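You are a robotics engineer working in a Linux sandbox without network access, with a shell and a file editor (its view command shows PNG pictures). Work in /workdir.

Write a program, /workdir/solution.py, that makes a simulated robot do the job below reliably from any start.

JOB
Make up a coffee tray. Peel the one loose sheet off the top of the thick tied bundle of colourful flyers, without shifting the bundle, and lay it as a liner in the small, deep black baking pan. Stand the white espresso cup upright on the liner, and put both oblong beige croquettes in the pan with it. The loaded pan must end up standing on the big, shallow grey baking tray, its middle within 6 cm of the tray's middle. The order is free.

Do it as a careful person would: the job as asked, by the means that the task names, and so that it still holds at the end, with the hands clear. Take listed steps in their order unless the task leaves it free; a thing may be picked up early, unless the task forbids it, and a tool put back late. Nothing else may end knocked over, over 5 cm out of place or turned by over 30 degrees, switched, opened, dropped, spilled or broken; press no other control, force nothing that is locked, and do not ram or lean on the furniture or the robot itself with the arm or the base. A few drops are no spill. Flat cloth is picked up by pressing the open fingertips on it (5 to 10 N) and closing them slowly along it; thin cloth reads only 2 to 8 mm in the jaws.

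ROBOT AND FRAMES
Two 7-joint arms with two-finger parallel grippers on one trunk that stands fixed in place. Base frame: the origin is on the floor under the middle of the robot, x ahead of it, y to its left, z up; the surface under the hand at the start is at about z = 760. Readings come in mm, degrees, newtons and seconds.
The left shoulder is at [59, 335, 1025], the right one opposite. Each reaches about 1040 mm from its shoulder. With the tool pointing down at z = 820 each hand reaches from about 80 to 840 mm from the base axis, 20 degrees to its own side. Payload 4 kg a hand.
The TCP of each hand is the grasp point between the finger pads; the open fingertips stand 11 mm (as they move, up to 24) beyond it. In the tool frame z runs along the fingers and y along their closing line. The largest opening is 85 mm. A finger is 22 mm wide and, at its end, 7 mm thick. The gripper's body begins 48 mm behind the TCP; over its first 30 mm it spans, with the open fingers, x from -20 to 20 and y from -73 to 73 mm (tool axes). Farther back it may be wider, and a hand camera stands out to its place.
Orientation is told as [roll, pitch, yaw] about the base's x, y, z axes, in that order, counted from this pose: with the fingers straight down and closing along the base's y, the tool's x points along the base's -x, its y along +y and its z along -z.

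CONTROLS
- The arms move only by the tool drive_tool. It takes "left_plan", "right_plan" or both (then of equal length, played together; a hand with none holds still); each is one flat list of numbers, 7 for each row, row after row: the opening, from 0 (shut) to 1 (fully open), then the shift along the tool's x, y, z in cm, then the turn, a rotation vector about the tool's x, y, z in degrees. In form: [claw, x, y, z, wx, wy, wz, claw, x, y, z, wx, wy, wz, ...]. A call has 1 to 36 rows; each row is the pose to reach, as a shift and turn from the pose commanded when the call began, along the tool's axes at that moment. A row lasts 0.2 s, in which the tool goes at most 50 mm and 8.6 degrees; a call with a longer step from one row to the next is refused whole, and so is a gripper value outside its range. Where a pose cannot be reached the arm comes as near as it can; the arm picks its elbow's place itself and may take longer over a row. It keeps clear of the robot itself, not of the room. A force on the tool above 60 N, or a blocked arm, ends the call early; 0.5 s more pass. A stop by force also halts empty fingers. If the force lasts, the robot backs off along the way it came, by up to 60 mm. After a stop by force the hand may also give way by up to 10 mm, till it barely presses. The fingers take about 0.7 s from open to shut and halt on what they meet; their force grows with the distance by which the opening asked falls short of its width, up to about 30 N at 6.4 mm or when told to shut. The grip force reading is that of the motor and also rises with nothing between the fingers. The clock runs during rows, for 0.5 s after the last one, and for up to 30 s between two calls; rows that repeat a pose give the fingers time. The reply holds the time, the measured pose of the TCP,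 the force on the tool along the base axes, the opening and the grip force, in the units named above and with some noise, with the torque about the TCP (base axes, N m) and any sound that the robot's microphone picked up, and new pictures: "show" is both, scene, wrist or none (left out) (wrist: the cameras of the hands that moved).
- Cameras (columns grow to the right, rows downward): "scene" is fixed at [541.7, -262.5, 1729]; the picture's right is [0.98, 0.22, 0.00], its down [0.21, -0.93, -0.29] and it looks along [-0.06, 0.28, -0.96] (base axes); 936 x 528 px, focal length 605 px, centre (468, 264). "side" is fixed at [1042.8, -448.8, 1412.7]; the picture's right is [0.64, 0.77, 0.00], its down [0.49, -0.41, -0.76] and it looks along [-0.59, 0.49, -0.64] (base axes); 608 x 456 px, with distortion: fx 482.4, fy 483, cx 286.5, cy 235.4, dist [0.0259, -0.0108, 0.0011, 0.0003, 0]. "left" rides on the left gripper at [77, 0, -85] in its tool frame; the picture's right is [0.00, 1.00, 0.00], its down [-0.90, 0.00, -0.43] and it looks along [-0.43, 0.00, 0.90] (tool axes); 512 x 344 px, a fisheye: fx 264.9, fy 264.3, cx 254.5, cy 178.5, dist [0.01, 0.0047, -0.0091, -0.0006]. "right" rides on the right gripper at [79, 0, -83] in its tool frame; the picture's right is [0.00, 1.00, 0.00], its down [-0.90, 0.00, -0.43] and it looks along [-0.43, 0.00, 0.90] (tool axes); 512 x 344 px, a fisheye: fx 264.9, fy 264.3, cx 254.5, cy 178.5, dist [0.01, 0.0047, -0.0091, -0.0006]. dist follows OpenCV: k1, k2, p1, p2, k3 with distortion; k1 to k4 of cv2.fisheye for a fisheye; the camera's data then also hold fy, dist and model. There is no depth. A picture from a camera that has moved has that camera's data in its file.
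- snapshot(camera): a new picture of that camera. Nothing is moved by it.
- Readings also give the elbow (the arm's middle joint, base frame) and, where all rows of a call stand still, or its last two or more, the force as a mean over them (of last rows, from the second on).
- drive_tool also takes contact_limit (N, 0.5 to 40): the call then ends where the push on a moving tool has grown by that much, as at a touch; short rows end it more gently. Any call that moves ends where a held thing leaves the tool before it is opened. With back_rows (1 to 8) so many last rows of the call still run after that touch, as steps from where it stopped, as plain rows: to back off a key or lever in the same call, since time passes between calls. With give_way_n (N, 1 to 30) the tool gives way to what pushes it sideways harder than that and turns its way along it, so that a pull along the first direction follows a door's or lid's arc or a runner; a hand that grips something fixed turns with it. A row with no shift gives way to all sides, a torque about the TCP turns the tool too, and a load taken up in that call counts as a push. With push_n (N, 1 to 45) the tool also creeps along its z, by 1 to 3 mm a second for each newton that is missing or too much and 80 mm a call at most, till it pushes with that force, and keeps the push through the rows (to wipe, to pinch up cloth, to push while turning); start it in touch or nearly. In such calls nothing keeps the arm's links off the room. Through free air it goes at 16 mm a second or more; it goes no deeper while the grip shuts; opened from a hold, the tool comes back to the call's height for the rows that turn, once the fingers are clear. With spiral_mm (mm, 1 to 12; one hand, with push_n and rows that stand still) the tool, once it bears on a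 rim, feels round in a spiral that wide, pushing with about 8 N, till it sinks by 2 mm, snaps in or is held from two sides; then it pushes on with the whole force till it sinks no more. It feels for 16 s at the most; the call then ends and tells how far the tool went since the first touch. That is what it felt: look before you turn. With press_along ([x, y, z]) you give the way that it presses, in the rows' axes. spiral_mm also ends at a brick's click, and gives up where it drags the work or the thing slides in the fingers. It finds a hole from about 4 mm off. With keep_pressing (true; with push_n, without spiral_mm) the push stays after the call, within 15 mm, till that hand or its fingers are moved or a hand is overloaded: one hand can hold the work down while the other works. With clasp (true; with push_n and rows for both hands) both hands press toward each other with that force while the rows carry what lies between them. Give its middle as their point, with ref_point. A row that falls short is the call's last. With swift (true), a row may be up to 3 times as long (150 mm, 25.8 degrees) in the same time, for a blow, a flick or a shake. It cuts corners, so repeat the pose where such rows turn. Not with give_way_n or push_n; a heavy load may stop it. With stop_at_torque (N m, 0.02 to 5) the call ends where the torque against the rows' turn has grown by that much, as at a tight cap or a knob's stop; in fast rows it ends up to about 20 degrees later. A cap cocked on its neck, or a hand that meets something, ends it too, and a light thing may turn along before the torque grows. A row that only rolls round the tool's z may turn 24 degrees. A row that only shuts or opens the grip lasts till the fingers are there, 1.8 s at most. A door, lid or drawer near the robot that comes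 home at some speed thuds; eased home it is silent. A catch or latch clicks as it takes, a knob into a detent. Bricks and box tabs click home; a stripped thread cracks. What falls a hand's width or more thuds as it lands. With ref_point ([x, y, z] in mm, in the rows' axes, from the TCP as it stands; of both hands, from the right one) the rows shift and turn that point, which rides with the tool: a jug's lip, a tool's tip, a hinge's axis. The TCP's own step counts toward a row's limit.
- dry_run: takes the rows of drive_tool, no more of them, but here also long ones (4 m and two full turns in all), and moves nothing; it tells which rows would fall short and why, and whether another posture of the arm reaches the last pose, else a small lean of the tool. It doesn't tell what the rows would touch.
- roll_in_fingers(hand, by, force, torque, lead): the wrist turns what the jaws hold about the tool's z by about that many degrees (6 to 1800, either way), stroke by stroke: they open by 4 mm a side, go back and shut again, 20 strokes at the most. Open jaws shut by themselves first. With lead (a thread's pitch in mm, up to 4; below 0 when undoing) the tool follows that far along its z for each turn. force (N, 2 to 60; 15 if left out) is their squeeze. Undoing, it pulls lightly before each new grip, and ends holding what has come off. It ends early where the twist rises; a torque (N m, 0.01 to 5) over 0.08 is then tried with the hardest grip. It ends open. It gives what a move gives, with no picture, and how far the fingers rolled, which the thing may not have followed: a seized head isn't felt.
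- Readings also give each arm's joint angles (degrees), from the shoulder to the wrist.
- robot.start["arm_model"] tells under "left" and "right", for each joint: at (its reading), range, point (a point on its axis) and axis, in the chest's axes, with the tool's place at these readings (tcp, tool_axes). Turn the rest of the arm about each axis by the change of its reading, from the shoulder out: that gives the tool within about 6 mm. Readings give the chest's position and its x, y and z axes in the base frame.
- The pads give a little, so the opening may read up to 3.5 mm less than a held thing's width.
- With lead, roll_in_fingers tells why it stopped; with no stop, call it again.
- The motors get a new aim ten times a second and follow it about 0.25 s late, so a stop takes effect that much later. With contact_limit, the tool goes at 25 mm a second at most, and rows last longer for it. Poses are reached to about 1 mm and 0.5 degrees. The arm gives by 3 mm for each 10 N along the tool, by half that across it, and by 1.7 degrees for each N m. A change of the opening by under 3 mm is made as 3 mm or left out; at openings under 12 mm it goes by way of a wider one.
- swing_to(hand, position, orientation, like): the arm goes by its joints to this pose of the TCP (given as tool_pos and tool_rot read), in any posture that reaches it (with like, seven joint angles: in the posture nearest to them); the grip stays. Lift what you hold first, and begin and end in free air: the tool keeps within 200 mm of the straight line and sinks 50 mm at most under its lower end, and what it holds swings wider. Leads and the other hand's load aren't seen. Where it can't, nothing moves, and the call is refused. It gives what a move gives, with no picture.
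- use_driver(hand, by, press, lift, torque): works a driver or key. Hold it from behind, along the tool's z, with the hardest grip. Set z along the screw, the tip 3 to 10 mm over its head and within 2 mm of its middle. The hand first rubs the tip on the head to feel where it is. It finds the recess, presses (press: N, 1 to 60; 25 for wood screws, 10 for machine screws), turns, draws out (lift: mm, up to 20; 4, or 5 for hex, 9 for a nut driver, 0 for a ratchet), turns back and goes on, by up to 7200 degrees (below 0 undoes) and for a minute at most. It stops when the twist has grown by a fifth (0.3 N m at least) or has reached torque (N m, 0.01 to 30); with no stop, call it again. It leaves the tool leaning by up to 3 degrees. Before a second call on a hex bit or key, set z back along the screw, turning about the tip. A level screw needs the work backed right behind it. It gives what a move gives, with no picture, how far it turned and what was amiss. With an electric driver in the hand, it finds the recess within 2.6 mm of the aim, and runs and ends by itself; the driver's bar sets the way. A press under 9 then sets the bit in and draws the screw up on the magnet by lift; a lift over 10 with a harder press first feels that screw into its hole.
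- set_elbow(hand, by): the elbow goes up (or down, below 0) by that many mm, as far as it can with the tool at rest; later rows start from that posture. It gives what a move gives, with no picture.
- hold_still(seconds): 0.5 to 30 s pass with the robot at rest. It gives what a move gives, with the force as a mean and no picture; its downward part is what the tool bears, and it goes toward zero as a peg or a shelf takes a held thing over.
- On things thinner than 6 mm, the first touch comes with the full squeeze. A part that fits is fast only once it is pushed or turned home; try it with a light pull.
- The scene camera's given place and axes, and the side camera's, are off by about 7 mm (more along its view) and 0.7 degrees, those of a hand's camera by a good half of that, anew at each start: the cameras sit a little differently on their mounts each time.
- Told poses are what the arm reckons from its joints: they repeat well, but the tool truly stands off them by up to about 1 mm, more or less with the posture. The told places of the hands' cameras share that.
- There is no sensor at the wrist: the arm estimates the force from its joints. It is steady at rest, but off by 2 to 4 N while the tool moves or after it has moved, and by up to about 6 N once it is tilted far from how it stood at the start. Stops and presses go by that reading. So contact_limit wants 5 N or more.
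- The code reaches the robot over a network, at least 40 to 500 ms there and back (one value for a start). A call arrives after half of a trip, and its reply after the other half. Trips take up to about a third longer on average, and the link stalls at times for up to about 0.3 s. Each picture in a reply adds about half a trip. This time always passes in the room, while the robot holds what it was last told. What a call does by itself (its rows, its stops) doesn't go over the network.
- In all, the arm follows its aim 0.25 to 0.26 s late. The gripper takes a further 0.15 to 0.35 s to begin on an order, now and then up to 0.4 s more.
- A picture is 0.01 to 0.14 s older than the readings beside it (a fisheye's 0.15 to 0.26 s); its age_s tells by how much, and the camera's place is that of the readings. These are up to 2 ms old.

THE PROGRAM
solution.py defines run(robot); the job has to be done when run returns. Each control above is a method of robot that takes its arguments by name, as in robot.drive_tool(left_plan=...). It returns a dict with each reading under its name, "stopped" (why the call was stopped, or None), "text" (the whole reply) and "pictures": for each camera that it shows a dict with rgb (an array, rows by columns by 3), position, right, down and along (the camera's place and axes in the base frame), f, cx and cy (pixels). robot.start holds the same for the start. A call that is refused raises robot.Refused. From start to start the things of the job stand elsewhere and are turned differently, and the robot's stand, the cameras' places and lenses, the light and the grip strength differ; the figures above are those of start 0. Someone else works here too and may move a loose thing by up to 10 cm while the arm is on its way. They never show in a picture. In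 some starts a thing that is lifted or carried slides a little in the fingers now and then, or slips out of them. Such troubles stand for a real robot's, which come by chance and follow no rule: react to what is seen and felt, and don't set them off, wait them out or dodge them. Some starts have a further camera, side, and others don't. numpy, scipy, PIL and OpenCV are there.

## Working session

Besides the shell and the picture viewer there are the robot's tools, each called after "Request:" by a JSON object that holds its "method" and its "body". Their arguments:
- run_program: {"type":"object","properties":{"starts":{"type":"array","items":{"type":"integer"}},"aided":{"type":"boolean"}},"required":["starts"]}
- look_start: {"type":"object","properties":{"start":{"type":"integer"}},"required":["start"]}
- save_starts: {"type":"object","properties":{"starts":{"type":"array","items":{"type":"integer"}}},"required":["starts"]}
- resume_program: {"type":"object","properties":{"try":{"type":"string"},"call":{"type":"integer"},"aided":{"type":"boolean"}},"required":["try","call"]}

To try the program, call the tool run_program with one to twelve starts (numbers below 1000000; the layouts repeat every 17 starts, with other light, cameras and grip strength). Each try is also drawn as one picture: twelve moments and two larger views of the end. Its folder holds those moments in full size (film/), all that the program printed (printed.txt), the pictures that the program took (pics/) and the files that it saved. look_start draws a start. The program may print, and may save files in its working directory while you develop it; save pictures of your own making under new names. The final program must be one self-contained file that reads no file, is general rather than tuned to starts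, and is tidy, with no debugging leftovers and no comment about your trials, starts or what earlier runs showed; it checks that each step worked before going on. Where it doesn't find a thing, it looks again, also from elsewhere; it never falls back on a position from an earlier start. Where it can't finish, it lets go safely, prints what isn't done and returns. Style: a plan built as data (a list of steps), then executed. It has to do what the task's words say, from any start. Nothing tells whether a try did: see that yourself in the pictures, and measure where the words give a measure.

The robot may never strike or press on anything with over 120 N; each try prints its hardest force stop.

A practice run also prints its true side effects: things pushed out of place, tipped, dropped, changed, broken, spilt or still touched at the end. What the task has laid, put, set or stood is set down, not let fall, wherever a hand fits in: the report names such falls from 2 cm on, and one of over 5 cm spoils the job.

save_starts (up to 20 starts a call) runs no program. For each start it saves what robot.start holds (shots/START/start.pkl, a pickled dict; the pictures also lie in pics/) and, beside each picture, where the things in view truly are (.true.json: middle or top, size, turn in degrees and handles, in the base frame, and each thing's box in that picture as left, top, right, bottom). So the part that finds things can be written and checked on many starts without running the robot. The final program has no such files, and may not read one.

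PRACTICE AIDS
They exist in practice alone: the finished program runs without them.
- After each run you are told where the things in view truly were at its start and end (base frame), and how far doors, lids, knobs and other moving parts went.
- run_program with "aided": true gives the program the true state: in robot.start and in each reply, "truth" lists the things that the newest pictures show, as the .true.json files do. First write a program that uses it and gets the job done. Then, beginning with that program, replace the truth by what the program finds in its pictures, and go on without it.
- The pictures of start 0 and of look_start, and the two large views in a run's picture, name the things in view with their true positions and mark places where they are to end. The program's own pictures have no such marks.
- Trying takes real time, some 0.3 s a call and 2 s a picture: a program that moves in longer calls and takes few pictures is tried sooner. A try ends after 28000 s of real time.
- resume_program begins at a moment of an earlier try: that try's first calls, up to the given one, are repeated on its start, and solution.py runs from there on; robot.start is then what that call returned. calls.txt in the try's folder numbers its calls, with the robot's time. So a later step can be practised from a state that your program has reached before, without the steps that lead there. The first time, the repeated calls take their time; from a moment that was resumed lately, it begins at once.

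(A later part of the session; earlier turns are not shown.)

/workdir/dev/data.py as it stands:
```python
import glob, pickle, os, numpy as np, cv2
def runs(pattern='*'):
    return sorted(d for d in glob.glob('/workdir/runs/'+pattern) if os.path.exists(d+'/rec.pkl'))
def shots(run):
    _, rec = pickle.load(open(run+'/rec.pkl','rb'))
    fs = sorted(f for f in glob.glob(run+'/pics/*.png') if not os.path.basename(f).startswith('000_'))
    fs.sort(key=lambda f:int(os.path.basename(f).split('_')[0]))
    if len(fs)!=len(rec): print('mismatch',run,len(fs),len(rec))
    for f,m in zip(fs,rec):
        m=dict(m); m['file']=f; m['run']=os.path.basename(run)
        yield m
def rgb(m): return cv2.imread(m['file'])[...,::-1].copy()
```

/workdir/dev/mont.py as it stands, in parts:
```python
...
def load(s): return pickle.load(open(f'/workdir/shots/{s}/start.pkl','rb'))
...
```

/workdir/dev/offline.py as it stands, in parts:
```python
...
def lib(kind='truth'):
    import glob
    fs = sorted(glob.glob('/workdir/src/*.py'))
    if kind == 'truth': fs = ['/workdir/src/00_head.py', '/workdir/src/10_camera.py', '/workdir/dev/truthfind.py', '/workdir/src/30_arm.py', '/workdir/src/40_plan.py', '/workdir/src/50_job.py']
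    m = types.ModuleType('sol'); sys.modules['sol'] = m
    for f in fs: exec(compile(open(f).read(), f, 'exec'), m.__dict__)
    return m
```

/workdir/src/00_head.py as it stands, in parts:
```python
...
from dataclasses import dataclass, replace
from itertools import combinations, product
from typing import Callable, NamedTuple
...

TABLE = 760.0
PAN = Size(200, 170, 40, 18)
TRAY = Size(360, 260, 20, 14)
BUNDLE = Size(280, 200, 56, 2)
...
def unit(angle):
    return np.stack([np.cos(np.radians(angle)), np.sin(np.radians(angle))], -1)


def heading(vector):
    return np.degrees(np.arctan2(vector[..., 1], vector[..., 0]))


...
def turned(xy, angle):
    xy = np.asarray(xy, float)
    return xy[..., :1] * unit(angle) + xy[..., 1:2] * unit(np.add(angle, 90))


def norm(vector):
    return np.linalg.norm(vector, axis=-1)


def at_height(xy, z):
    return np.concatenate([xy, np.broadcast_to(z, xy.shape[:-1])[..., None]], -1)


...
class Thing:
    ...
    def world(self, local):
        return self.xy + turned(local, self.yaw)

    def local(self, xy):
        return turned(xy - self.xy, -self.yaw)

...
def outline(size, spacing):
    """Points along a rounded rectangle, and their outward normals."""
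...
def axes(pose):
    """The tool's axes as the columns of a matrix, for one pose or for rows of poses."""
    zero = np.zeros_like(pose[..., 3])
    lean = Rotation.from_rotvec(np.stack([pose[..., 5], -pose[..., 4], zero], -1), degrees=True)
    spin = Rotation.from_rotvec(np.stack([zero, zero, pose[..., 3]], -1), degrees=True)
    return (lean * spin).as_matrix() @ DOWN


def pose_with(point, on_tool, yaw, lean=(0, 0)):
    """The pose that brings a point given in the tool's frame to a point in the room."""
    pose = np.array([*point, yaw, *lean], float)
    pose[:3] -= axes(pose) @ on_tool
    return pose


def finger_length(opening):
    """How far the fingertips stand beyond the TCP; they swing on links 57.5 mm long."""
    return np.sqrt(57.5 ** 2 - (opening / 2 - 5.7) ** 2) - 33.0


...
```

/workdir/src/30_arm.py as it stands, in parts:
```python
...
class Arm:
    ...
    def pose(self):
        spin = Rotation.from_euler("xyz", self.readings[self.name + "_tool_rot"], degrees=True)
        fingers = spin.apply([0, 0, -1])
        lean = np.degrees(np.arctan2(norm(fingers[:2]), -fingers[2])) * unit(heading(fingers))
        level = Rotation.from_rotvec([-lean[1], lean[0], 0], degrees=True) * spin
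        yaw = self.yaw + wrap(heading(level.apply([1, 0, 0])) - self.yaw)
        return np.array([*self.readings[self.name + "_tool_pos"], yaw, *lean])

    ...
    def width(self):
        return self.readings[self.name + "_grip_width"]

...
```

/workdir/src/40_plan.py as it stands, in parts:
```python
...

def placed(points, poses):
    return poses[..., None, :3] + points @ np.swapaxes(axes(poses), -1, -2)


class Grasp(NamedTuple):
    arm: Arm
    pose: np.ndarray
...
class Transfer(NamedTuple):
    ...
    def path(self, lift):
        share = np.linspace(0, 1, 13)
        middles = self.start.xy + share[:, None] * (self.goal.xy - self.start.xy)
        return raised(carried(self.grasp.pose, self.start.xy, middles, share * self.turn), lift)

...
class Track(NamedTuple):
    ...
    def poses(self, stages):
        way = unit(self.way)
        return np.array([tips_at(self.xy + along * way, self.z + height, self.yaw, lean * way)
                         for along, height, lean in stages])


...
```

View /workdir/dev/s.jpg

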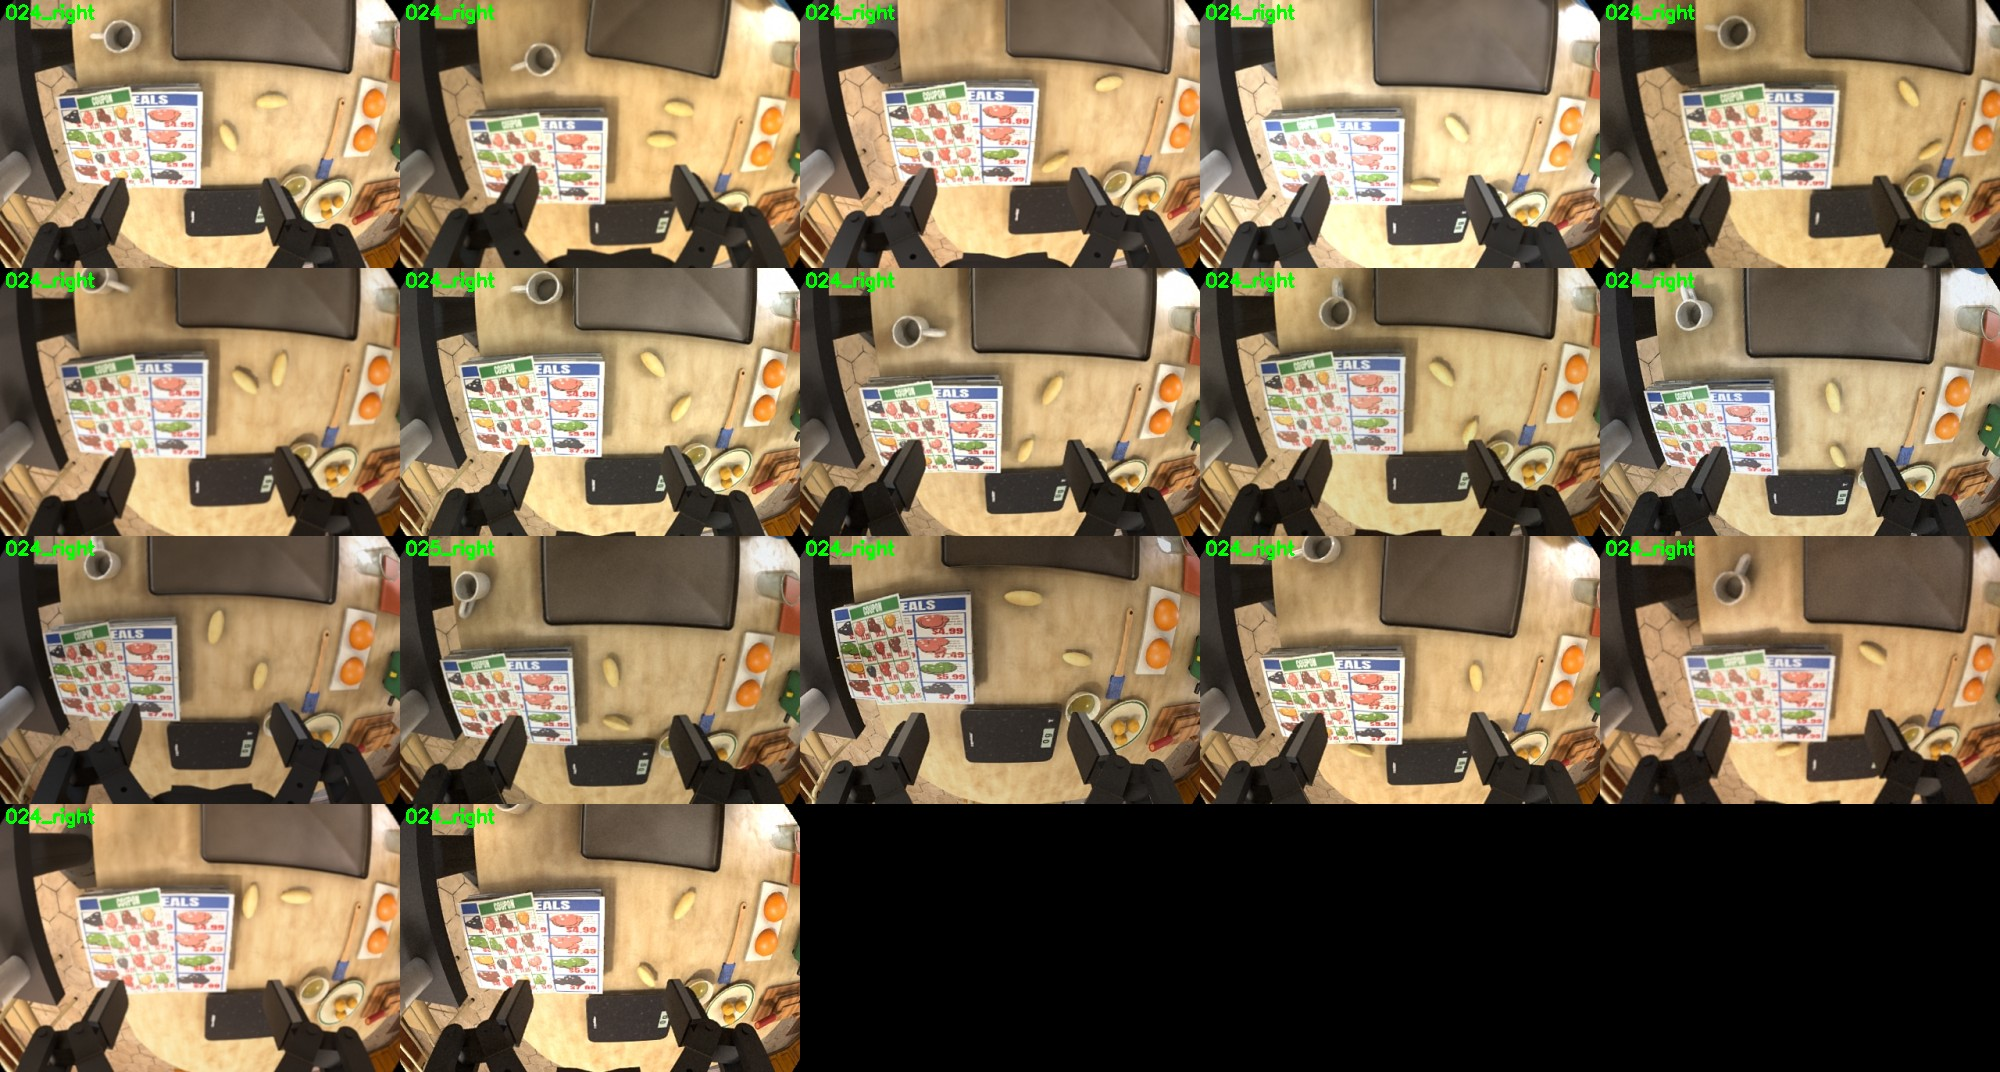

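```bash
cd /workdir && cat > src/10_camera.py <<'E'


# ---------------------------------------------------------------- pictures

def hand_parts(opening):
    """Convex pieces that cover the fingers, their links and the gripper's body, in the tool's frame."""
    half, tip = opening / 2, finger_length(opening)
    pieces = [[(11, half, tip), (11, half + 7, tip), (11, half, tip - 40), (11, half + 9, tip - 40)],
              [(19, half - 1, tip - 36), (13, half + 18, tip - 35), (13, half + 32, tip - 46),
               (19, 6, -66), (14, half / 2 + 50, -60)],
              [(22, 0, -52), (22, 60, -52), (38, 0, -72), (38, 60, -72)]]
    return [np.array([(x * front, y * side, z) for x, y, z in piece for front in (-1, 1)], float)
            for piece in pieces for side in (-1, 1)]


class View:
    """A picture from a hand camera, and the way from points in the room to its pixels."""

    def __init__(self, picture, arm):
        self.picture, self.arm = picture, arm
        self.pose, self.opening = arm.pose, arm.width
        self.rgb = picture["rgb"].astype(np.float32)
        self.correct(arm.camera_error)

    def correct(self, error):
        """Shift (mm) and turn (degrees) the camera, along and about its own axes, from its told place."""
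        told = np.array([self.picture[key] for key in ("right", "down", "along")]).T
        self.position = self.picture["position"] + told @ error[:3]
        self.frame = told @ Rotation.from_rotvec(error[3:], degrees=True).as_matrix()

    def pixels(self, points):
        x, y, z = np.moveaxis((points - self.position) @ self.frame, -1, 0)
        radius = np.hypot(x, y) + 1e-9
        angle = np.minimum(np.arctan2(radius, z), 1.4)
        scale = angle * np.polyval([*self.picture["dist"][::-1], 1], angle ** 2) / radius
        return np.stack([self.picture["f"] * scale * x + self.picture["cx"],
                         self.picture["fy"] * scale * y + self.picture["cy"]], -1)

    @cached_property
    def clear(self):
        """The pixels that show the room, rather than the hand or the lens's rim."""
        rows, columns = np.indices(self.rgb.shape[:2])
        hand = np.zeros(rows.shape, np.uint8)
        for part in hand_parts(self.opening):
            edges = np.concatenate([np.linspace(a, b, 5) for a, b in combinations(part, 2)])
            cv2.fillConvexPoly(hand, cv2.convexHull(self.pixels(placed(edges, self.pose)).astype(np.int32)), 1)
        angle = np.hypot(columns - self.picture["cx"], rows - self.picture["cy"]) / self.picture["f"]
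        return (cv2.distanceTransform(1 - hand, cv2.DIST_L2, 3) > 7) & (angle < 1.02)

    def sample(self, image, points):
        """An image's values where these points appear; NaN where they are out of sight."""
        where = self.pixels(points).astype(np.float32)
        flat = where.reshape(-1, where.shape[-2], 2)
        values = cv2.remap(image, flat, None, cv2.INTER_LINEAR, borderValue=(np.nan,) * 4)
        return values.reshape(where.shape[:-1] + image.shape[2:])
E
python3 - <<'E'
p='/workdir/src/00_head.py'; s=open(p).read()
s=s.replace("from itertools import","from functools import cached_property\nfrom itertools import")
s=s.replace('''def pose_with(''','''def placed(points, poses):
    """Points given in the tool's frame, in the room."""
    return poses[..., None, :3] + points @ np.swapaxes(axes(poses), -1, -2)


def pose_with(''')
open(p,'w').write(s)
p='/workdir/src/40_plan.py'; s=open(p).read()
s=s.replace('''def placed(points, poses):
    return poses[..., None, :3] + points @ np.swapaxes(axes(poses), -1, -2)


''','')
open(p,'w').write(s)
E
cat > dev/vis.py <<'E'
import sys, types, glob, os, pickle; sys.path.insert(0,'/workdir/dev')
import numpy as np, cv2
from data import runs, shots, rgb
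from scipy.spatial.transform import Rotation
def lib(files=None):
    m = types.ModuleType('sol'); sys.modules['sol'] = m
    for f in files or sorted(glob.glob('/workdir/src/[0-2]*.py')): exec(compile(open(f).read(), f, 'exec'), m.__dict__)
    return m
S=lib()
T={}; exec(open('/workdir/dev/truthfind.py').read(), {**S.__dict__}, T); 
TF=dict(S.__dict__); exec(open('/workdir/dev/truthfind.py').read(), TF)
def pose_of(m):
    spin = Rotation.from_euler("xyz", m['tool_rot'], degrees=True)
    fingers = spin.apply([0, 0, -1])
    lean = np.degrees(np.arctan2(S.norm(fingers[:2]), -fingers[2])) * S.unit(S.heading(fingers))
    level = Rotation.from_rotvec([-lean[1], lean[0], 0], degrees=True) * spin
    return np.array([*m['tool_pos'], S.heading(level.apply([1, 0, 0])), *lean])
CAL=pickle.load(open('/workdir/dev/cal.pkl','rb')) if os.path.exists('/workdir/dev/cal.pkl') else {}
def view(m, cal=True):
    err=CAL.get((m['run'],m['hand']),np.zeros(6)) if cal else np.zeros(6)
    arm=types.SimpleNamespace(pose=pose_of(m),width=m['grip_width'],camera_error=err,name=m['hand'])
    v=S.View({**m,'rgb':rgb(m)},arm); v.m=m
    return v
def top(v,xy,z,half=(150,150),px=1.,image=None):
    """x up, y left"""
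    xs=xy[0]+np.arange(half[0],-half[0],-px); ys=xy[1]+np.arange(half[1],-half[1],-px)
    P=np.stack([*np.meshgrid(xs,ys,indexing='ij'),np.full((len(xs),len(ys)),float(z))],-1)
    return v.sample(v.rgb if image is None else image,P)
def montage(ims,cols,out='/workdir/dev/s.jpg',labels=None,scale=1):
    ims=[np.ascontiguousarray(np.clip(np.nan_to_num(i if i.ndim==3 else np.dstack([i]*3)),0,255).astype(np.uint8)) for i in ims]
    if scale!=1: ims=[cv2.resize(i,None,fx=scale,fy=scale,interpolation=cv2.INTER_AREA if scale<1 else cv2.INTER_CUBIC) for i in ims]
    for i,l in zip(ims,labels or []): cv2.putText(i,str(l),(3,13),0,0.42,(0,255,0),1)
    H=max(i.shape[0] for i in ims); W=max(i.shape[1] for i in ims)
    ims=[cv2.copyMakeBorder(i,0,H-i.shape[0]+2,0,W-i.shape[1]+2,0) for i in ims]
    while len(ims)%cols: ims.append(np.zeros_like(ims[0]))
    cv2.imwrite(out,np.vstack([np.hstack(ims[k:k+cols]) for k in range(0,len(ims),cols)])[...,::-1],[cv2.IMWRITE_JPEG_QUALITY,92])
MAIN=[r for r in runs() if not any(k in r for k in('013_','014_','015_'))]
E
cat > /tmp/t.py <<'E'
import sys; sys.path.insert(0,'dev')
from vis import *
ims=[]
for r,ks in (('011_start0',(0,10,12)),('016_start13',(0,7,8)),('016_start12',(18,23,24)),('016_start15',(3,7,8))):
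    s=list(shots('/workdir/runs/'+r))
    for k in ks:
        v=view(s[k]); im=v.rgb.copy()*1.0; im=255*(im/255)**.6
        c,_=cv2.findContours(v.clear.astype(np.uint8),cv2.RETR_LIST,cv2.CHAIN_APPROX_NONE); cv2.drawContours(im,c,-1,(0,255,0),1); ims.append(im)
montage(ims,4,scale=.9)
E
python3 /tmp/t.py
```

```text
(no output)
```

View /workdir/dev/s.jpg

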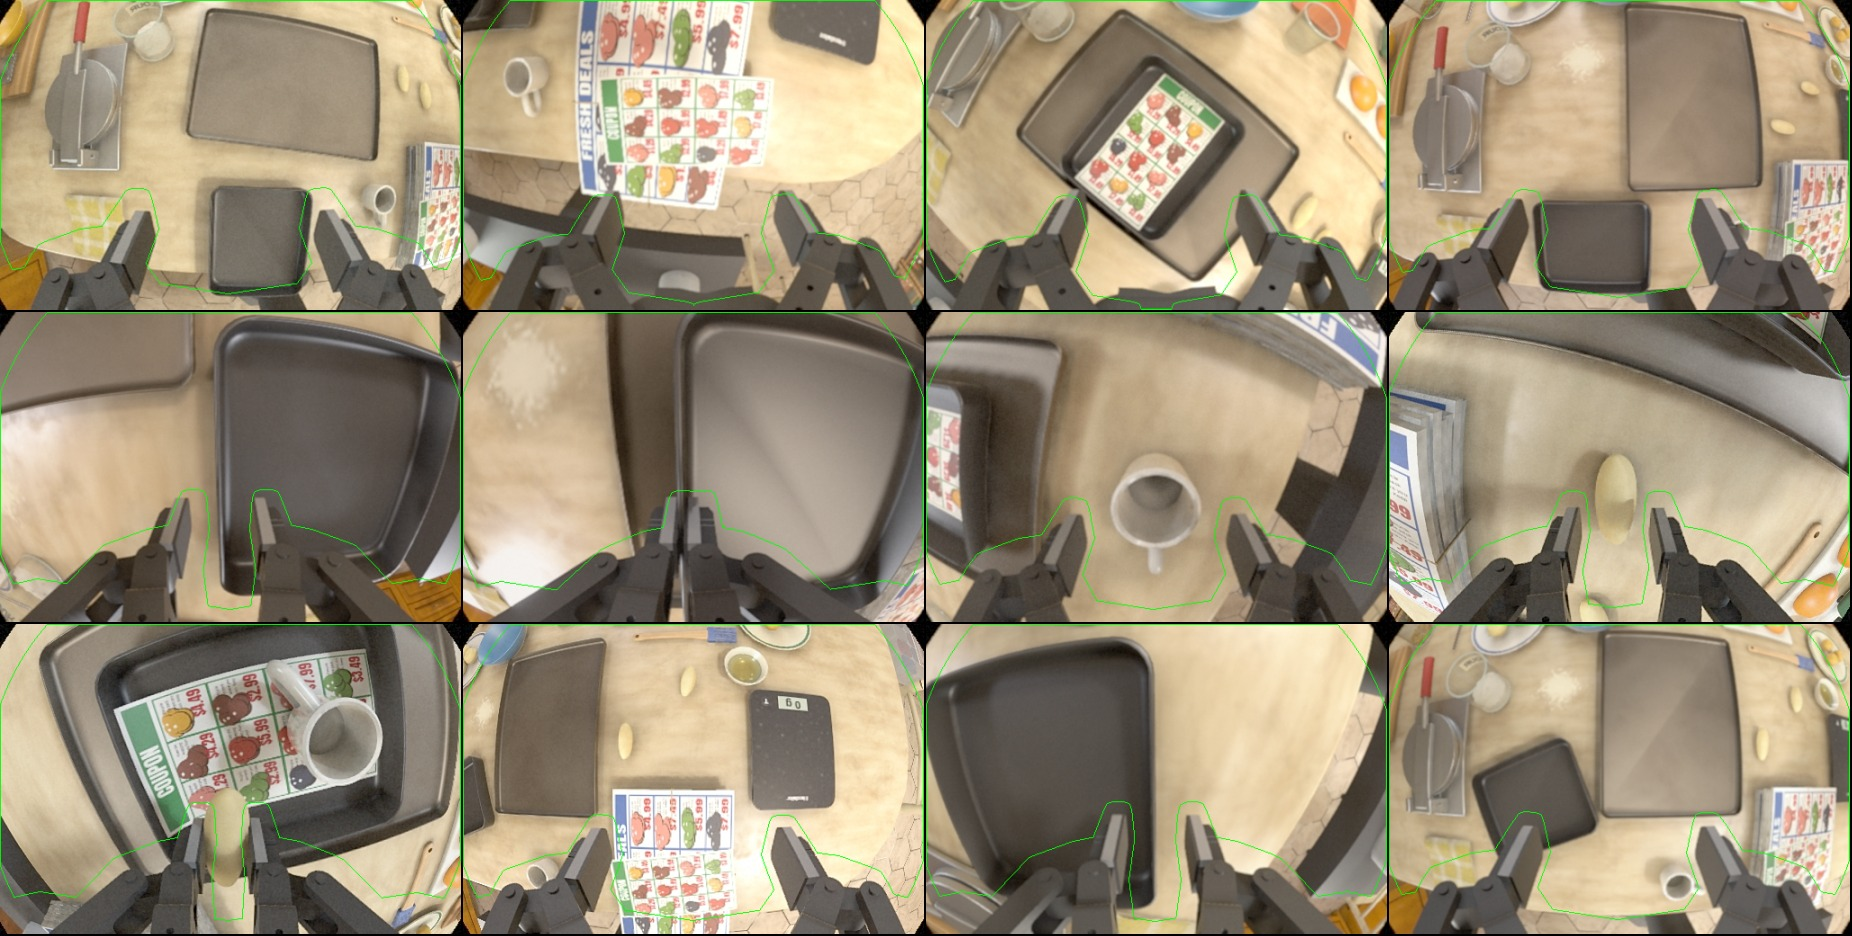

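```bash
cd /workdir && python3 - <<'E'
p='/workdir/src/10_camera.py'; s=open(p).read()
s=s.replace('''    def sample(self, image, points):''','''    @cached_property
    def tints(self):
        """Logarithms of colour ratios: their steps depend on neither exposure nor colour cast."""
        logs = np.log(cv2.GaussianBlur(self.rgb, (0, 0), 0.7) + 12)
        logs[~self.clear] = np.nan
        return {name: logs @ np.float32(mix) for name, mix in TINTS.items()}

    def sample(self, image, points):''')
s=s.replace('''def hand_parts(''','''TINTS = {"light": (0.3, 0.5, 0.2), "blue": (-1, 0, 1), "green": (-1, 1, 0), "yellow": (-0.6, 1, -0.4)}


def hand_parts(''')
open(p,'w').write(s)
E
cat > src/20_find.py <<'E'


# ---------------------------------------------------------------- finding things by their edges

class Edge(NamedTuple):
    """A line on a thing across which a tint steps, by about `step` from the outside to the inside.

    An upright wall shows different lines from its two sides, hence the two heights."""
    points: np.ndarray
    normals: np.ndarray
    tint: str
    step: float
    from_inside: float
    from_outside: float

    def seen(self, view, thing):
        xy, normals = thing.world(self.points), turned(self.normals, thing.yaw)
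        outside = ((view.position[:2] - xy) * normals).sum(-1) > 0
        return (at_height(xy, thing.z + np.where(outside, self.from_outside, self.from_inside)),
                at_height(normals, 0.0))


def trace(view, edge, thing, reach, blur):
    """Points of an edge, their normals, and how far off and how clear it is there in a picture."""
    points, normals = edge.seen(view, thing)
    offsets = np.arange(-reach - 2 * blur, reach + 2 * blur + 0.1, 0.5)
    profiles = view.sample(view.tints[edge.tint], points[:, None] + offsets[:, None] * normals[:, None])
    visible = np.isfinite(profiles).all(1)
    steps = ndimage.gaussian_filter1d(profiles[visible], 2 * blur, order=1, mode="nearest") * -5 * blur / edge.step
    likely = np.maximum(steps, 0) * np.maximum(1 - (offsets / (reach + blur)) ** 4, 0)
    peaks = likely ** 12 + 1e-30
    return points[visible], normals[visible], peaks @ offsets / peaks.sum(1), np.tanh(likely.max(1, initial=0))


def camera_effect(view, points, normals):
    """How an error of the camera's place and axes shifts what is seen along the normals."""
    rays = points - view.position
    lever = normals - np.outer((normals * rays).sum(-1) / rays[:, 2], [0, 0, 1])
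    return np.hstack([lever @ view.frame, np.radians(np.cross(rays, lever) @ view.frame)])
E
cat > /tmp/t.py <<'E'
import sys; sys.path.insert(0,'dev')
from vis import *
from scipy.optimize import least_squares
PE=S.Edge(*S.outline(S.PAN,8),'light',-.8,40,0); TE=S.Edge(*S.outline(S.TRAY,12),'light',-.8,20,0)
cal={}; allres=[]
for r in MAIN:
  sh=list(shots(r))
  for hand in ('left','right'):
    vs=[view(m,False) for m in sh if m['hand']==hand and (m['where'].startswith('survey') or 'inspect' in m['where'])][:7]
    err=np.zeros(6)
    for reach in (12,8,5,3,3):
        A=[];b=[];w=[];info=[]
        for v in vs:
            v.correct(err)
            for f,e in (('find_trays',TE),('find_pans',PE)):
                for t in TF[f]([v]):
                    p,n,o,c=S.trace(v,e,t,reach,1.5)
                    A.append(S.camera_effect(v,p,n)); b.append(o); w.append(c**2*300/S.norm(p-v.position))
                    loc=t.local(p[:,:2]); info.append(np.c_[np.full(len(p),f=='find_pans'),p[:,2]-t.z,loc,t.z+0*o,((v.position-p)*n).sum(1)/(v.position-p)[:,2]])
        A,b,w,info=np.vstack(A),np.concatenate(b),np.concatenate(w),np.vstack(info)
        sol=least_squares(lambda x:np.r_[w*(b+A@x),(err+x)/[4,4,5,.4,.4,.4]],np.zeros(6),loss='cauchy',f_scale=reach/4)
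        err=err+sol.x
    res=b+A@sol.x; allres.append(np.c_[info,res,w])
    cal[os.path.basename(r),hand]=err
    print(os.path.basename(r),hand[0],err.round(2),len(b),np.median(np.abs(res)).round(2))
pickle.dump(cal,open('dev/cal.pkl','wb'))
R=np.vstack(allres); R=R[R[:,-1]>.3]
for pan in (0,1):
  sz=S.PAN if pan else S.TRAY
  for topp in (0,1):
    for nm,sel in (('end',np.abs(R[:,3])<sz.width/2-25),('side',np.abs(R[:,2])<sz.length/2-25),('corner',(np.abs(R[:,2])>sz.length/2-9)&(np.abs(R[:,3])>sz.width/2-9))):
        k=(R[:,0]==pan)&((R[:,1]>5)==topp)&sel
        print('pan' if pan else 'tray','top' if topp else 'foot',nm,k.sum(),np.percentile(R[k,-2],[10,50,90]).round(2), [np.median(R[k&(np.abs(R[:,5])>a)&(np.abs(R[:,5])<a+.25),-2]).round(1) for a in (0,.25,.5,.75)])
E
python3 /tmp/t.py 2>&1 | grep -v Warn
```

```text
  return _methods._mean(a, axis=axis, dtype=dtype,
  ret = ret.dtype.type(ret / rcount)
008_start1 l [ 2.18  0.7  -4.87 -0.27 -0.63  0.01] 638 0.99
008_start1 r [  5.9   -5.06 -10.73  -0.64  -0.09   0.17] 983 0.62
011_start0 l [-2.22 -4.76 -4.07 -0.1  -0.09  0.24] 632 1.08
011_start0 r [  0.75   7.28 -13.41  -0.03  -0.73   0.21] 1013 0.83
011_start2 l [ -0.32  -0.1  -10.96  -0.15  -0.    -0.02] 616 0.98
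011_start2 r [  1.5    1.23 -12.24  -0.24  -0.52   0.18] 928 0.55
011_start3 l [-0.55  0.09 -0.59 -0.05  0.12  0.09] 612 0.93
011_start3 r [ 5.29 -4.51 -7.09 -0.82 -0.28  0.08] 974 0.66
011_start4 l [ 2.1  -7.36 -8.65 -0.28 -0.38 -0.17] 1045 1.07
011_start4 r [ 3.27  0.85 -6.99 -0.09 -0.36  0.29] 769 1.19
011_start5 l [ 2.66 -0.81 -4.46  0.13 -0.08  0.19] 619 1.21
011_start5 r [ 7.71 -0.46 -3.86  0.04 -1.26  0.21] 914 0.66
011_start6 l [ 1.45  3.24 -5.91  0.02 -0.17  0.45] 802 0.92
011_start6 r [10.18 -1.62 -6.78  0.05 -0.95  0.24] 739 0.95
011_start7 l [  3.15  -3.62 -10.15  -0.08  -0.09   0.32] 821 0.89
011_start7 r [ 3.23 -5.67 -5.62 -0.53 -0.82  0.6 ] 762 0.53
011_start8 l [ 3.93  4.39 -4.8   0.24  0.32  0.17] 1081 1.02
011_start8 r [  3.63  -6.29 -12.62  -0.92  -0.13  -0.23] 895 0.96
016_start10 l [  5.13  -1.63 -10.46  -0.73  -0.72   0.3 ] 775 0.99
016_start10 r [ 3.41  2.8  -0.18 -0.31 -0.05  0.48] 262 1.05
016_start11 l [ 3.34  2.41 -1.88 -0.18 -0.17  0.23] 1090 0.94
016_start11 r [10.87  5.85 -0.6   0.36 -0.93 -0.22] 754 1.18
016_start12 l [ 1.47 -1.53 -3.93  0.27 -0.03  0.1 ] 1068 0.91
016_start12 r [ 3.09 -2.07 -7.17  0.08  0.16 -0.37] 926 0.89
016_start13 l [ 6.32  2.14 -1.58 -0.47  0.11  0.3 ] 1097 1.06
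016_start13 r [-21.94   4.7   -5.13   0.32   2.69   0.26] 795 1.74
016_start14 l [ 6.66  1.2  -9.54  0.23 -0.39  0.39] 775 0.84
016_start14 r [-0.04  4.35  4.71  0.84  0.2   0.16] 262 1.34
016_start15 l [-0.03 -0.6  -6.58 -0.28  0.21 -0.03] 1159 1.09
016_start15 r [10.04  2.16  5.07  0.29 -0.48 -0.23] 635 1.06
016_start16 l [ 0.19  0.14 -6.97 -0.29 -0.36  0.88] 1147 0.99
016_start16 r [-0.82 -0.2   0.15 -0.12  0.5   0.41] 912 1.02
016_start4 l [ 3.39 -2.57 -6.57  0.25 -0.45 -0.32] 418 1.28
016_start4 r [ 0.85 -1.48 -8.46 -0.45 -0.15  0.3 ] 624 1.06
016_start6 l [ 1.56  3.74 -5.47  0.05 -0.14  0.43] 1073 1.06
016_start6 r [ 6.42  7.23 -0.31  0.97 -0.2   0.03] 710 1.18
016_start9 l [ 2.22 -5.42 -4.29 -0.2  -0.26  0.45] 815 0.88
016_start9 r [ 9.92 -1.19 -2.94  0.38 -0.88  0.1 ] 268 0.46
tray foot end 20 [-0.2   0.04  0.12] [np.float64(0.0), np.float64(nan), np.float64(nan), np.float64(nan)]
tray foot side 18 [-0.55 -0.38  0.03] [np.float64(-0.4), np.float64(nan), np.float64(nan), np.float64(0.3)]
Traceback (most recent call last):
  File "/tmp/t.py", line 33, in <module>
    print('pan' if pan else 'tray','top' if topp else 'foot',nm,k.sum(),np.percentile(R[k,-2],[10,50,90]).round(2), [np.median(R[k&(np.abs(R[:,5])>a)&(np.abs(R[:,5])<a+.25),-2]).round(1) for a in (0,.25,.5,.75)])
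                                                                        ~~~~~~~~~~~~~^^^^^^^^^^^^^^^^^^^^
IndexError: index -1 is out of bounds for axis 0 with size 0
```

```bash
cd /workdir && cat > /tmp/t.py <<'E'
import sys; sys.path.insert(0,'dev')
from vis import *
ims=[]
def over(v,k=2):
    im=cv2.resize(255*(v.rgb/255)**.6,None,fx=k,fy=k,interpolation=cv2.INTER_CUBIC)
    for f,sz in (('find_trays',S.TRAY),('find_pans',S.PAN)):
        for t in TF[f]([v]):
            p,_=S.outline(sz,10)
            for h,c in ((0,(0,255,0)),(sz.height,(255,0,0))):
                for u in v.pixels(S.at_height(t.world(p),t.z+h)): cv2.circle(im,tuple(np.round((u+.5)*k-.5).astype(int)),1,c,-1)
    return im
for r,ks in (('011_start3',(0,1,2)),('016_start16',(4,))):
    s=list(shots('/workdir/runs/'+r))
    for k in ks: ims.append(over(view(s[k],False)))
montage(ims,2)
E
python3 /tmp/t.py
```

```text
(no output)
```

View /workdir/dev/s.jpg

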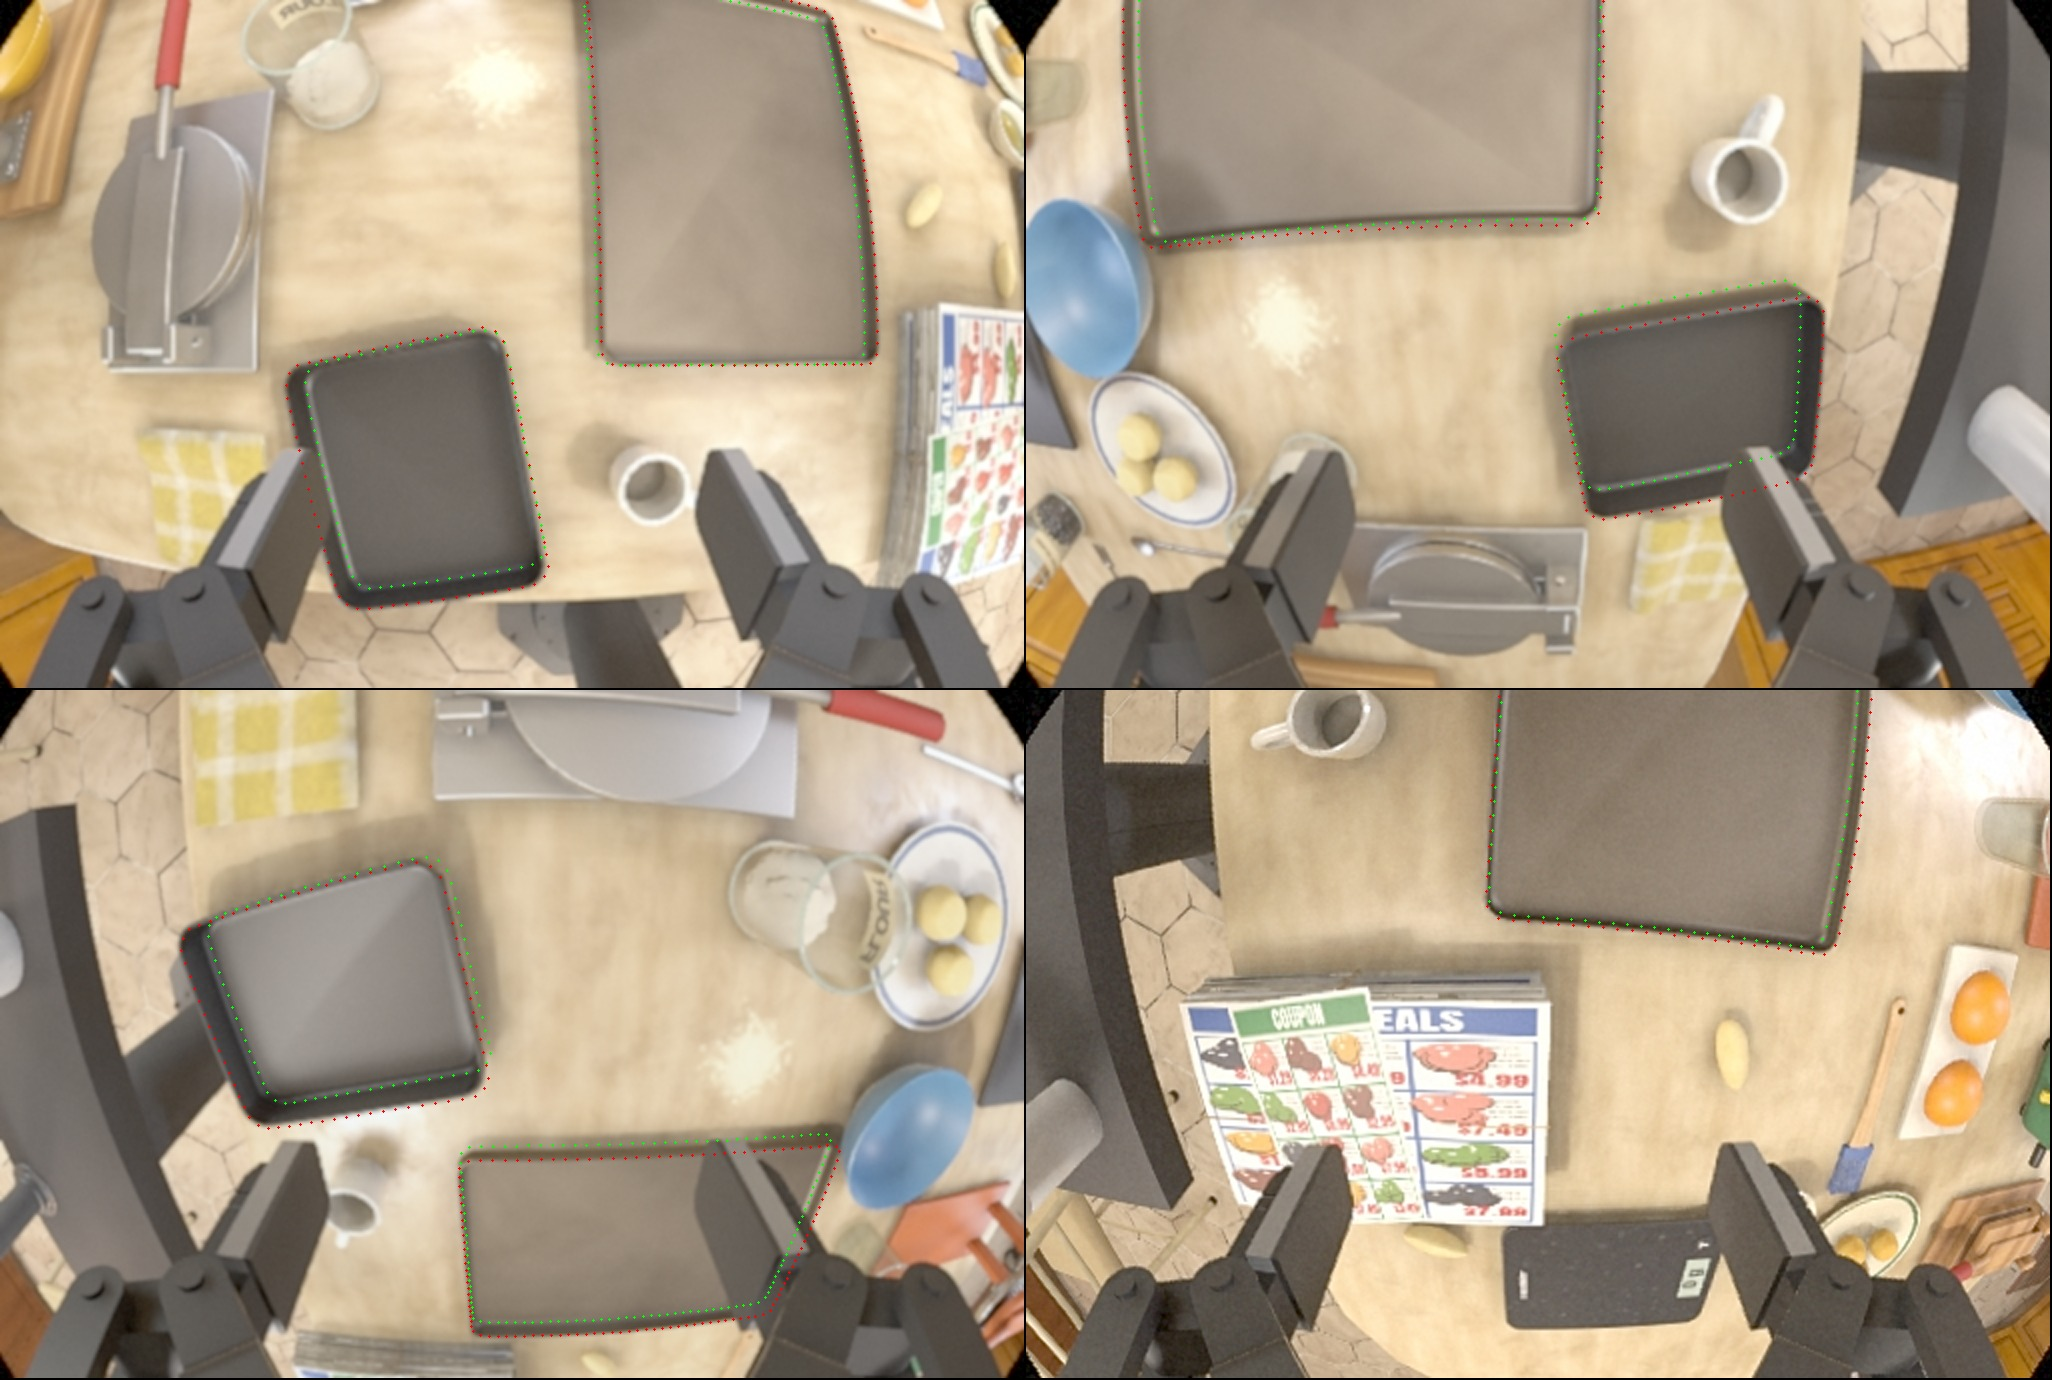

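```bash
cd /workdir && python3 - <<'E'
p='/workdir/src/20_find.py'; s=open(p).read()
s=s[:s.index("def camera_effect")]
open(p,'w').write(s)
p='/workdir/src/10_camera.py'; s=open(p).read()
s+='''
    def error_effect(self, points):
        """How each part of a camera error shifts the places on a level where these points are seen."""
        rays = points - self.position
        levers = np.eye(3)[:2] - (rays[:, :2] / rays[:, 2:])[:, :, None] * [0, 0, 1]
        return np.concatenate([levers @ self.frame, np.radians(np.cross(rays[:, None], levers) @ self.frame)], -1)


def grid(low, high, pitch):
    return np.stack(np.meshgrid(*(np.arange(a, b, pitch) for a, b in zip(low, high)), indexing="ij"), -1)


def grain(view, table):
    """The fine pattern of the table top as seen from above, and where the picture shows it well."""
    light = view.sample(view.tints["light"], table)
    sharp = np.isfinite(light) & (norm(table - view.position) < 1.5 * (view.position[2] - TABLE))
    light = np.nan_to_num(light, nan=np.nanmedian(light))
    pattern = cv2.GaussianBlur(light, (0, 0), 1.2) - cv2.GaussianBlur(light, (0, 0), 5)
    return (128 + 127 * np.tanh(pattern / 0.04)).astype(np.uint8), ndimage.minimum_filter(sharp, 31)


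def calibrate(views):
    """Find how the hand cameras sit on their mounts: the table has to look alike in all pictures."""
    arms = list(dict.fromkeys(view.arm for view in views))
    table = at_height(grid(*WORKSPACE, 1.5), TABLE)
    spots = np.argwhere(np.ones(np.array(table.shape[:2]) // 14)) * 14
    for slack in (3.0, 0.6):
        effects, shifts = [], []
        for (one, first), (two, second) in combinations([(view, grain(view, table)) for view in views], 2):
            shared = spots[(first[1] & second[1])[tuple(spots.T)]]
            if len(shared) < 10:
                continue
            start = shared[:, ::-1].astype(np.float32)
            end, found, mismatch = cv2.calcOpticalFlowPyrLK(first[0], second[0], start, None, winSize=(31, 31), maxLevel=2)
            good = (found.ravel() > 0) & (mismatch.ravel() < 25)
            effect = np.zeros((good.sum(), 2, len(arms), 6))
            effect[:, :, arms.index(two.arm)] += two.error_effect(table[tuple(shared[good].T)])
            effect[:, :, arms.index(one.arm)] -= one.error_effect(table[tuple(shared[good].T)])
            effects.append(effect.reshape(-1, 6 * len(arms)))
            shifts.append(1.5 * (end - start)[good, ::-1].ravel())
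        effect, shift = np.vstack(effects), np.concatenate(shifts)
        known = np.concatenate([arm.camera_error for arm in arms])
        change = np.zeros_like(known)
        stiffness = np.tile([1 / 4, 1 / 4, 1 / 5, 1 / 0.4, 1 / 0.4, 1 / 0.4], len(arms)) * 3
        for scale in np.geomspace(3 * slack, slack, 20):
            weight = 1 / (1 + ((effect @ change + shift) / scale) ** 2)
            change = np.linalg.lstsq(np.vstack([effect * weight[:, None], np.diag(stiffness)]),
                                     -np.concatenate([shift * weight, stiffness * known]))[0]
        calibrate.info = (len(shift), (weight > .5).sum())
        for arm, error in zip(arms, (known + change).reshape(-1, 6)):
            arm.camera_error = error
        for view in views:
            view.correct(view.arm.camera_error)
'''
open(p,'w').write(s)
p='/workdir/src/00_head.py'; s=open(p).read()
s=s.replace("TABLE = 760.0\n","TABLE = 760.0\nWORKSPACE = np.array([200.0, -680.0]), np.array([1060.0, 680.0])\n")
open(p,'w').write(s)
E
cat > dev/calib.py <<'E'
import sys,time; sys.path.insert(0,'/workdir/dev')
from vis import *
class A: pass
cal={}
for r in MAIN:
    sh=[m for m in shots(r) if m['where'].startswith('survey')]
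    out=[]
    for k in range(0,len(sh)-5,6):
        vs=[view(m,False) for m in sh[k:k+6]]
        arms={h:A() for h in('left','right')}
        for a in arms.values(): a.camera_error=np.zeros(6)
        for v in vs: v.arm=arms[v.m['hand']]
        t=time.time(); S.calibrate(vs)
        if k==0:
            for h,a in arms.items(): cal[os.path.basename(r),h]=a.camera_error
        print(os.path.basename(r),*(a.camera_error.round(2) for a in arms.values()),getattr(S.calibrate,'info',''),round(time.time()-t,1))
        if k>=6: break
pickle.dump(cal,open('/workdir/dev/cal.pkl','wb'))
E
python3 dev/calib.py
```

```text
008_start1 [ 0.87  3.28  0.61  0.08 -0.47 -0.19] [ 3.72 -2.16 -3.95 -0.07  0.19  0.01] (3010, np.int64(1291)) 1.2
011_start0 [-1.46 -3.68  2.46  0.11 -0.05 -0.08] [-2.63  6.4  -6.44  0.08 -0.13 -0.07] (2296, np.int64(789)) 1.1
011_start2 [ 0.43  0.25 -3.05  0.04 -0.04  0.02] [-2.03  3.2  -4.83 -0.03 -0.14  0.29] (2864, np.int64(1160)) 1.1
011_start3 [0.25 1.49 5.52 0.15 0.1  0.08] [ 2.32 -0.29  0.4  -0.35  0.06  0.08] (2994, np.int64(1281)) 1.3
011_start4 [ 0.98 -3.32 -3.65  0.31 -0.24 -0.15] [ 1.9  -0.   -3.77 -0.16 -0.13  0.15] (2110, np.int64(992)) 1.1
011_start4 [ 0.86 -3.2  -3.33  0.32 -0.22 -0.14] [ 1.88  0.58 -3.52 -0.09 -0.12  0.16] (1964, np.int64(802)) 1.1
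011_start5 [ 2.05 -0.1   1.88  0.3  -0.08  0.32] [-0.73 -0.09  3.23  0.18 -0.3   0.01] (2080, np.int64(920)) 1.0
011_start6 [ 1.73  4.03  2.97  0.27 -0.18  0.52] [ 2.76 -0.13  1.13  0.07  0.12  0.25] (2402, np.int64(974)) 1.3
011_start7 [ 0.61 -0.56 -1.25  0.38  0.12  0.17] [-2.03 -2.25  1.6   0.12 -0.28  0.45] (2954, np.int64(1056)) 1.3
011_start8 [4.11 4.13 0.26 0.2  0.19 0.37] [ 0.65 -1.44 -3.23 -0.02  0.22 -0.45] (2736, np.int64(1041)) 1.1
011_start8 [3.55 4.47 0.85 0.25 0.25 0.15] [ 2.12 -2.05 -8.96 -0.12  0.05 -0.73] (2620, np.int64(1383)) 1.0
016_start10 [ 1.39  0.58 -1.71 -0.19 -0.3   0.34] [ 2.9   2.04  2.92 -0.17  0.05  0.47] (2796, np.int64(996)) 1.1
016_start11 [ 1.52  2.94  5.85  0.04 -0.04  0.15] [ 0.77  1.56 -2.28 -0.13 -0.03 -0.13] (2730, np.int64(1036)) 1.1
016_start11 [ 1.45  2.88  4.96  0.03 -0.02  0.23] [ 0.33  1.65 -2.3  -0.08  0.   -0.13] (2764, np.int64(1362)) 1.1
016_start12 [ 0.08 -0.92  1.59  0.35  0.14 -0.  ] [ 2.47 -2.4  -1.44  0.23  0.12 -0.49] (2768, np.int64(1281)) 1.0
016_start13 [ 4.66  1.18  3.1  -0.35  0.29  0.54] [-3.23  2.9  -9.43 -0.03 -0.04  0.08] (3536, np.int64(1387)) 1.1
016_start13 [ 5.12  1.98  3.01 -0.25  0.21  0.49] [ -2.76   2.85 -11.12  -0.05  -0.08   0.08] (2944, np.int64(1546)) 1.0
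016_start14 [ 4.33  1.14 -2.33  0.32 -0.06  0.23] [ 0.86 -2.08  7.19  0.29  0.25 -0.09] (2204, np.int64(917)) 1.0
016_start15 [-0.09 -1.13 -0.66 -0.24  0.19 -0.03] [ 0.57 -1.12  1.73 -0.06  0.31  0.01] (2918, np.int64(1122)) 1.1
016_start15 [-0.02 -0.97 -0.26 -0.16  0.18 -0.03] [ 0.63 -0.44  2.09  0.    0.3   0.04] (2846, np.int64(1199)) 1.3
016_start16 [-1.65  1.57 -1.48  0.1  -0.14  0.66] [ 1.86 -1.12  5.25 -0.04  0.23  0.25] (2270, np.int64(899)) 1.3
016_start4 [ 1.16 -3.51 -3.38  0.27 -0.26 -0.2 ] [ 1.63  0.24 -4.   -0.11 -0.08  0.14] (2134, np.int64(1014)) 1.1
016_start6 [ 0.95  3.92  2.04  0.25 -0.08  0.41] [ 2.87 -0.11  0.98  0.1   0.09  0.24] (2408, np.int64(974)) 1.1
016_start6 [ 1.18  3.72 -0.03  0.18 -0.11  0.56] [ 2.97 -0.14 -0.3   0.09  0.09  0.15] (2462, np.int64(1207)) 1.1
016_start9 [ 0.3  -3.5   0.59  0.14 -0.03  0.3 ] [ 1.29 -1.98 -7.3   0.17 -0.08  0.23] (1686, np.int64(753)) 1.2
```

```bash
cd /workdir && cat > /tmp/t.py <<'E'
import sys; sys.path.insert(0,'dev')
from vis import *
import random; random.seed(1)
C=[]
for r in MAIN:
    for m in shots(r):
        if m['hand']!='right' or 'move/look' in m['where'] or 'lay_liner/look' in m['where']: continue
        v=types.SimpleNamespace(picture=m)
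        for c in TF['find_croquettes']([v]):
            if S.norm(c.xy-m['position'][:2])<.8*(m['position'][2]-772): C.append((m,c))
random.shuffle(C); ims=[]; lab=[]
stats=[]
for k,(m,c) in enumerate(C[:260]):
    v=view(m)
    if not np.isfinite(v.sample(v.tints['light'],S.at_height(c.world(S.outline(S.CROQUETTE,8)[0]),c.z+12))).all(): continue
    L=np.log(cv2.GaussianBlur(v.rgb,(0,0),1)+12)
    a=np.radians(np.arange(0,360,10)); ring=np.c_[np.cos(a),np.sin(a)]
    f=lambda A,B: v.sample(L,S.at_height(c.world(ring*[A,B]),c.z+12))
    if c.z<763: stats.append(np.r_[np.nanmedian(f(22,7),0),np.nanmedian(f(42,23),0),np.nanpercentile(f(42,23)@[-.6,1,-.4],90)])
    if len(ims)<40*3:
        t=lambda im=None:top(v,c.xy,c.z+12,(55,55),.75,im)
        y=t(v.tints['yellow']); l=t(v.tints['light'])
        ims+=[t(),128+(y-np.nanmedian(y))*900,128+(l-np.nanmedian(l))*300]; lab+=[m['run'][4:],'','']
montage(ims,12,labels=lab)
s=np.array(stats); print(len(s)); np.set_printoptions(precision=3,suppress=True)
d=s[:,:3]-s[:,3:6]; print(np.percentile(d,[2,10,50,90,98],axis=0)); print(np.percentile(np.c_[d@[-1,1,0],d@[0,1,-1],d@[-.6,1,-.4]],[2,10,50,90,98],axis=0))
print(np.percentile(np.c_[s[:,3:6]@[-1,1,0],s[:,3:6]@[0,1,-1]],[2,10,50,90,98],axis=0))
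E
python3 /tmp/t.py
```

```text
177
[[-0.106 -0.132 -0.304]
 [ 0.066  0.108 -0.039]
 [ 0.161  0.214  0.117]
 [ 0.274  0.305  0.219]
 [ 0.314  0.357  0.291]]
[[-0.033  0.034  0.04 ]
 [-0.01   0.058  0.05 ]
 [ 0.041  0.099  0.065]
 [ 0.096  0.162  0.086]
 [ 0.15   0.2    0.116]]
[[-0.229  0.251]
 [-0.205  0.287]
 [-0.181  0.331]
 [-0.133  0.368]
 [-0.12   0.382]]
```

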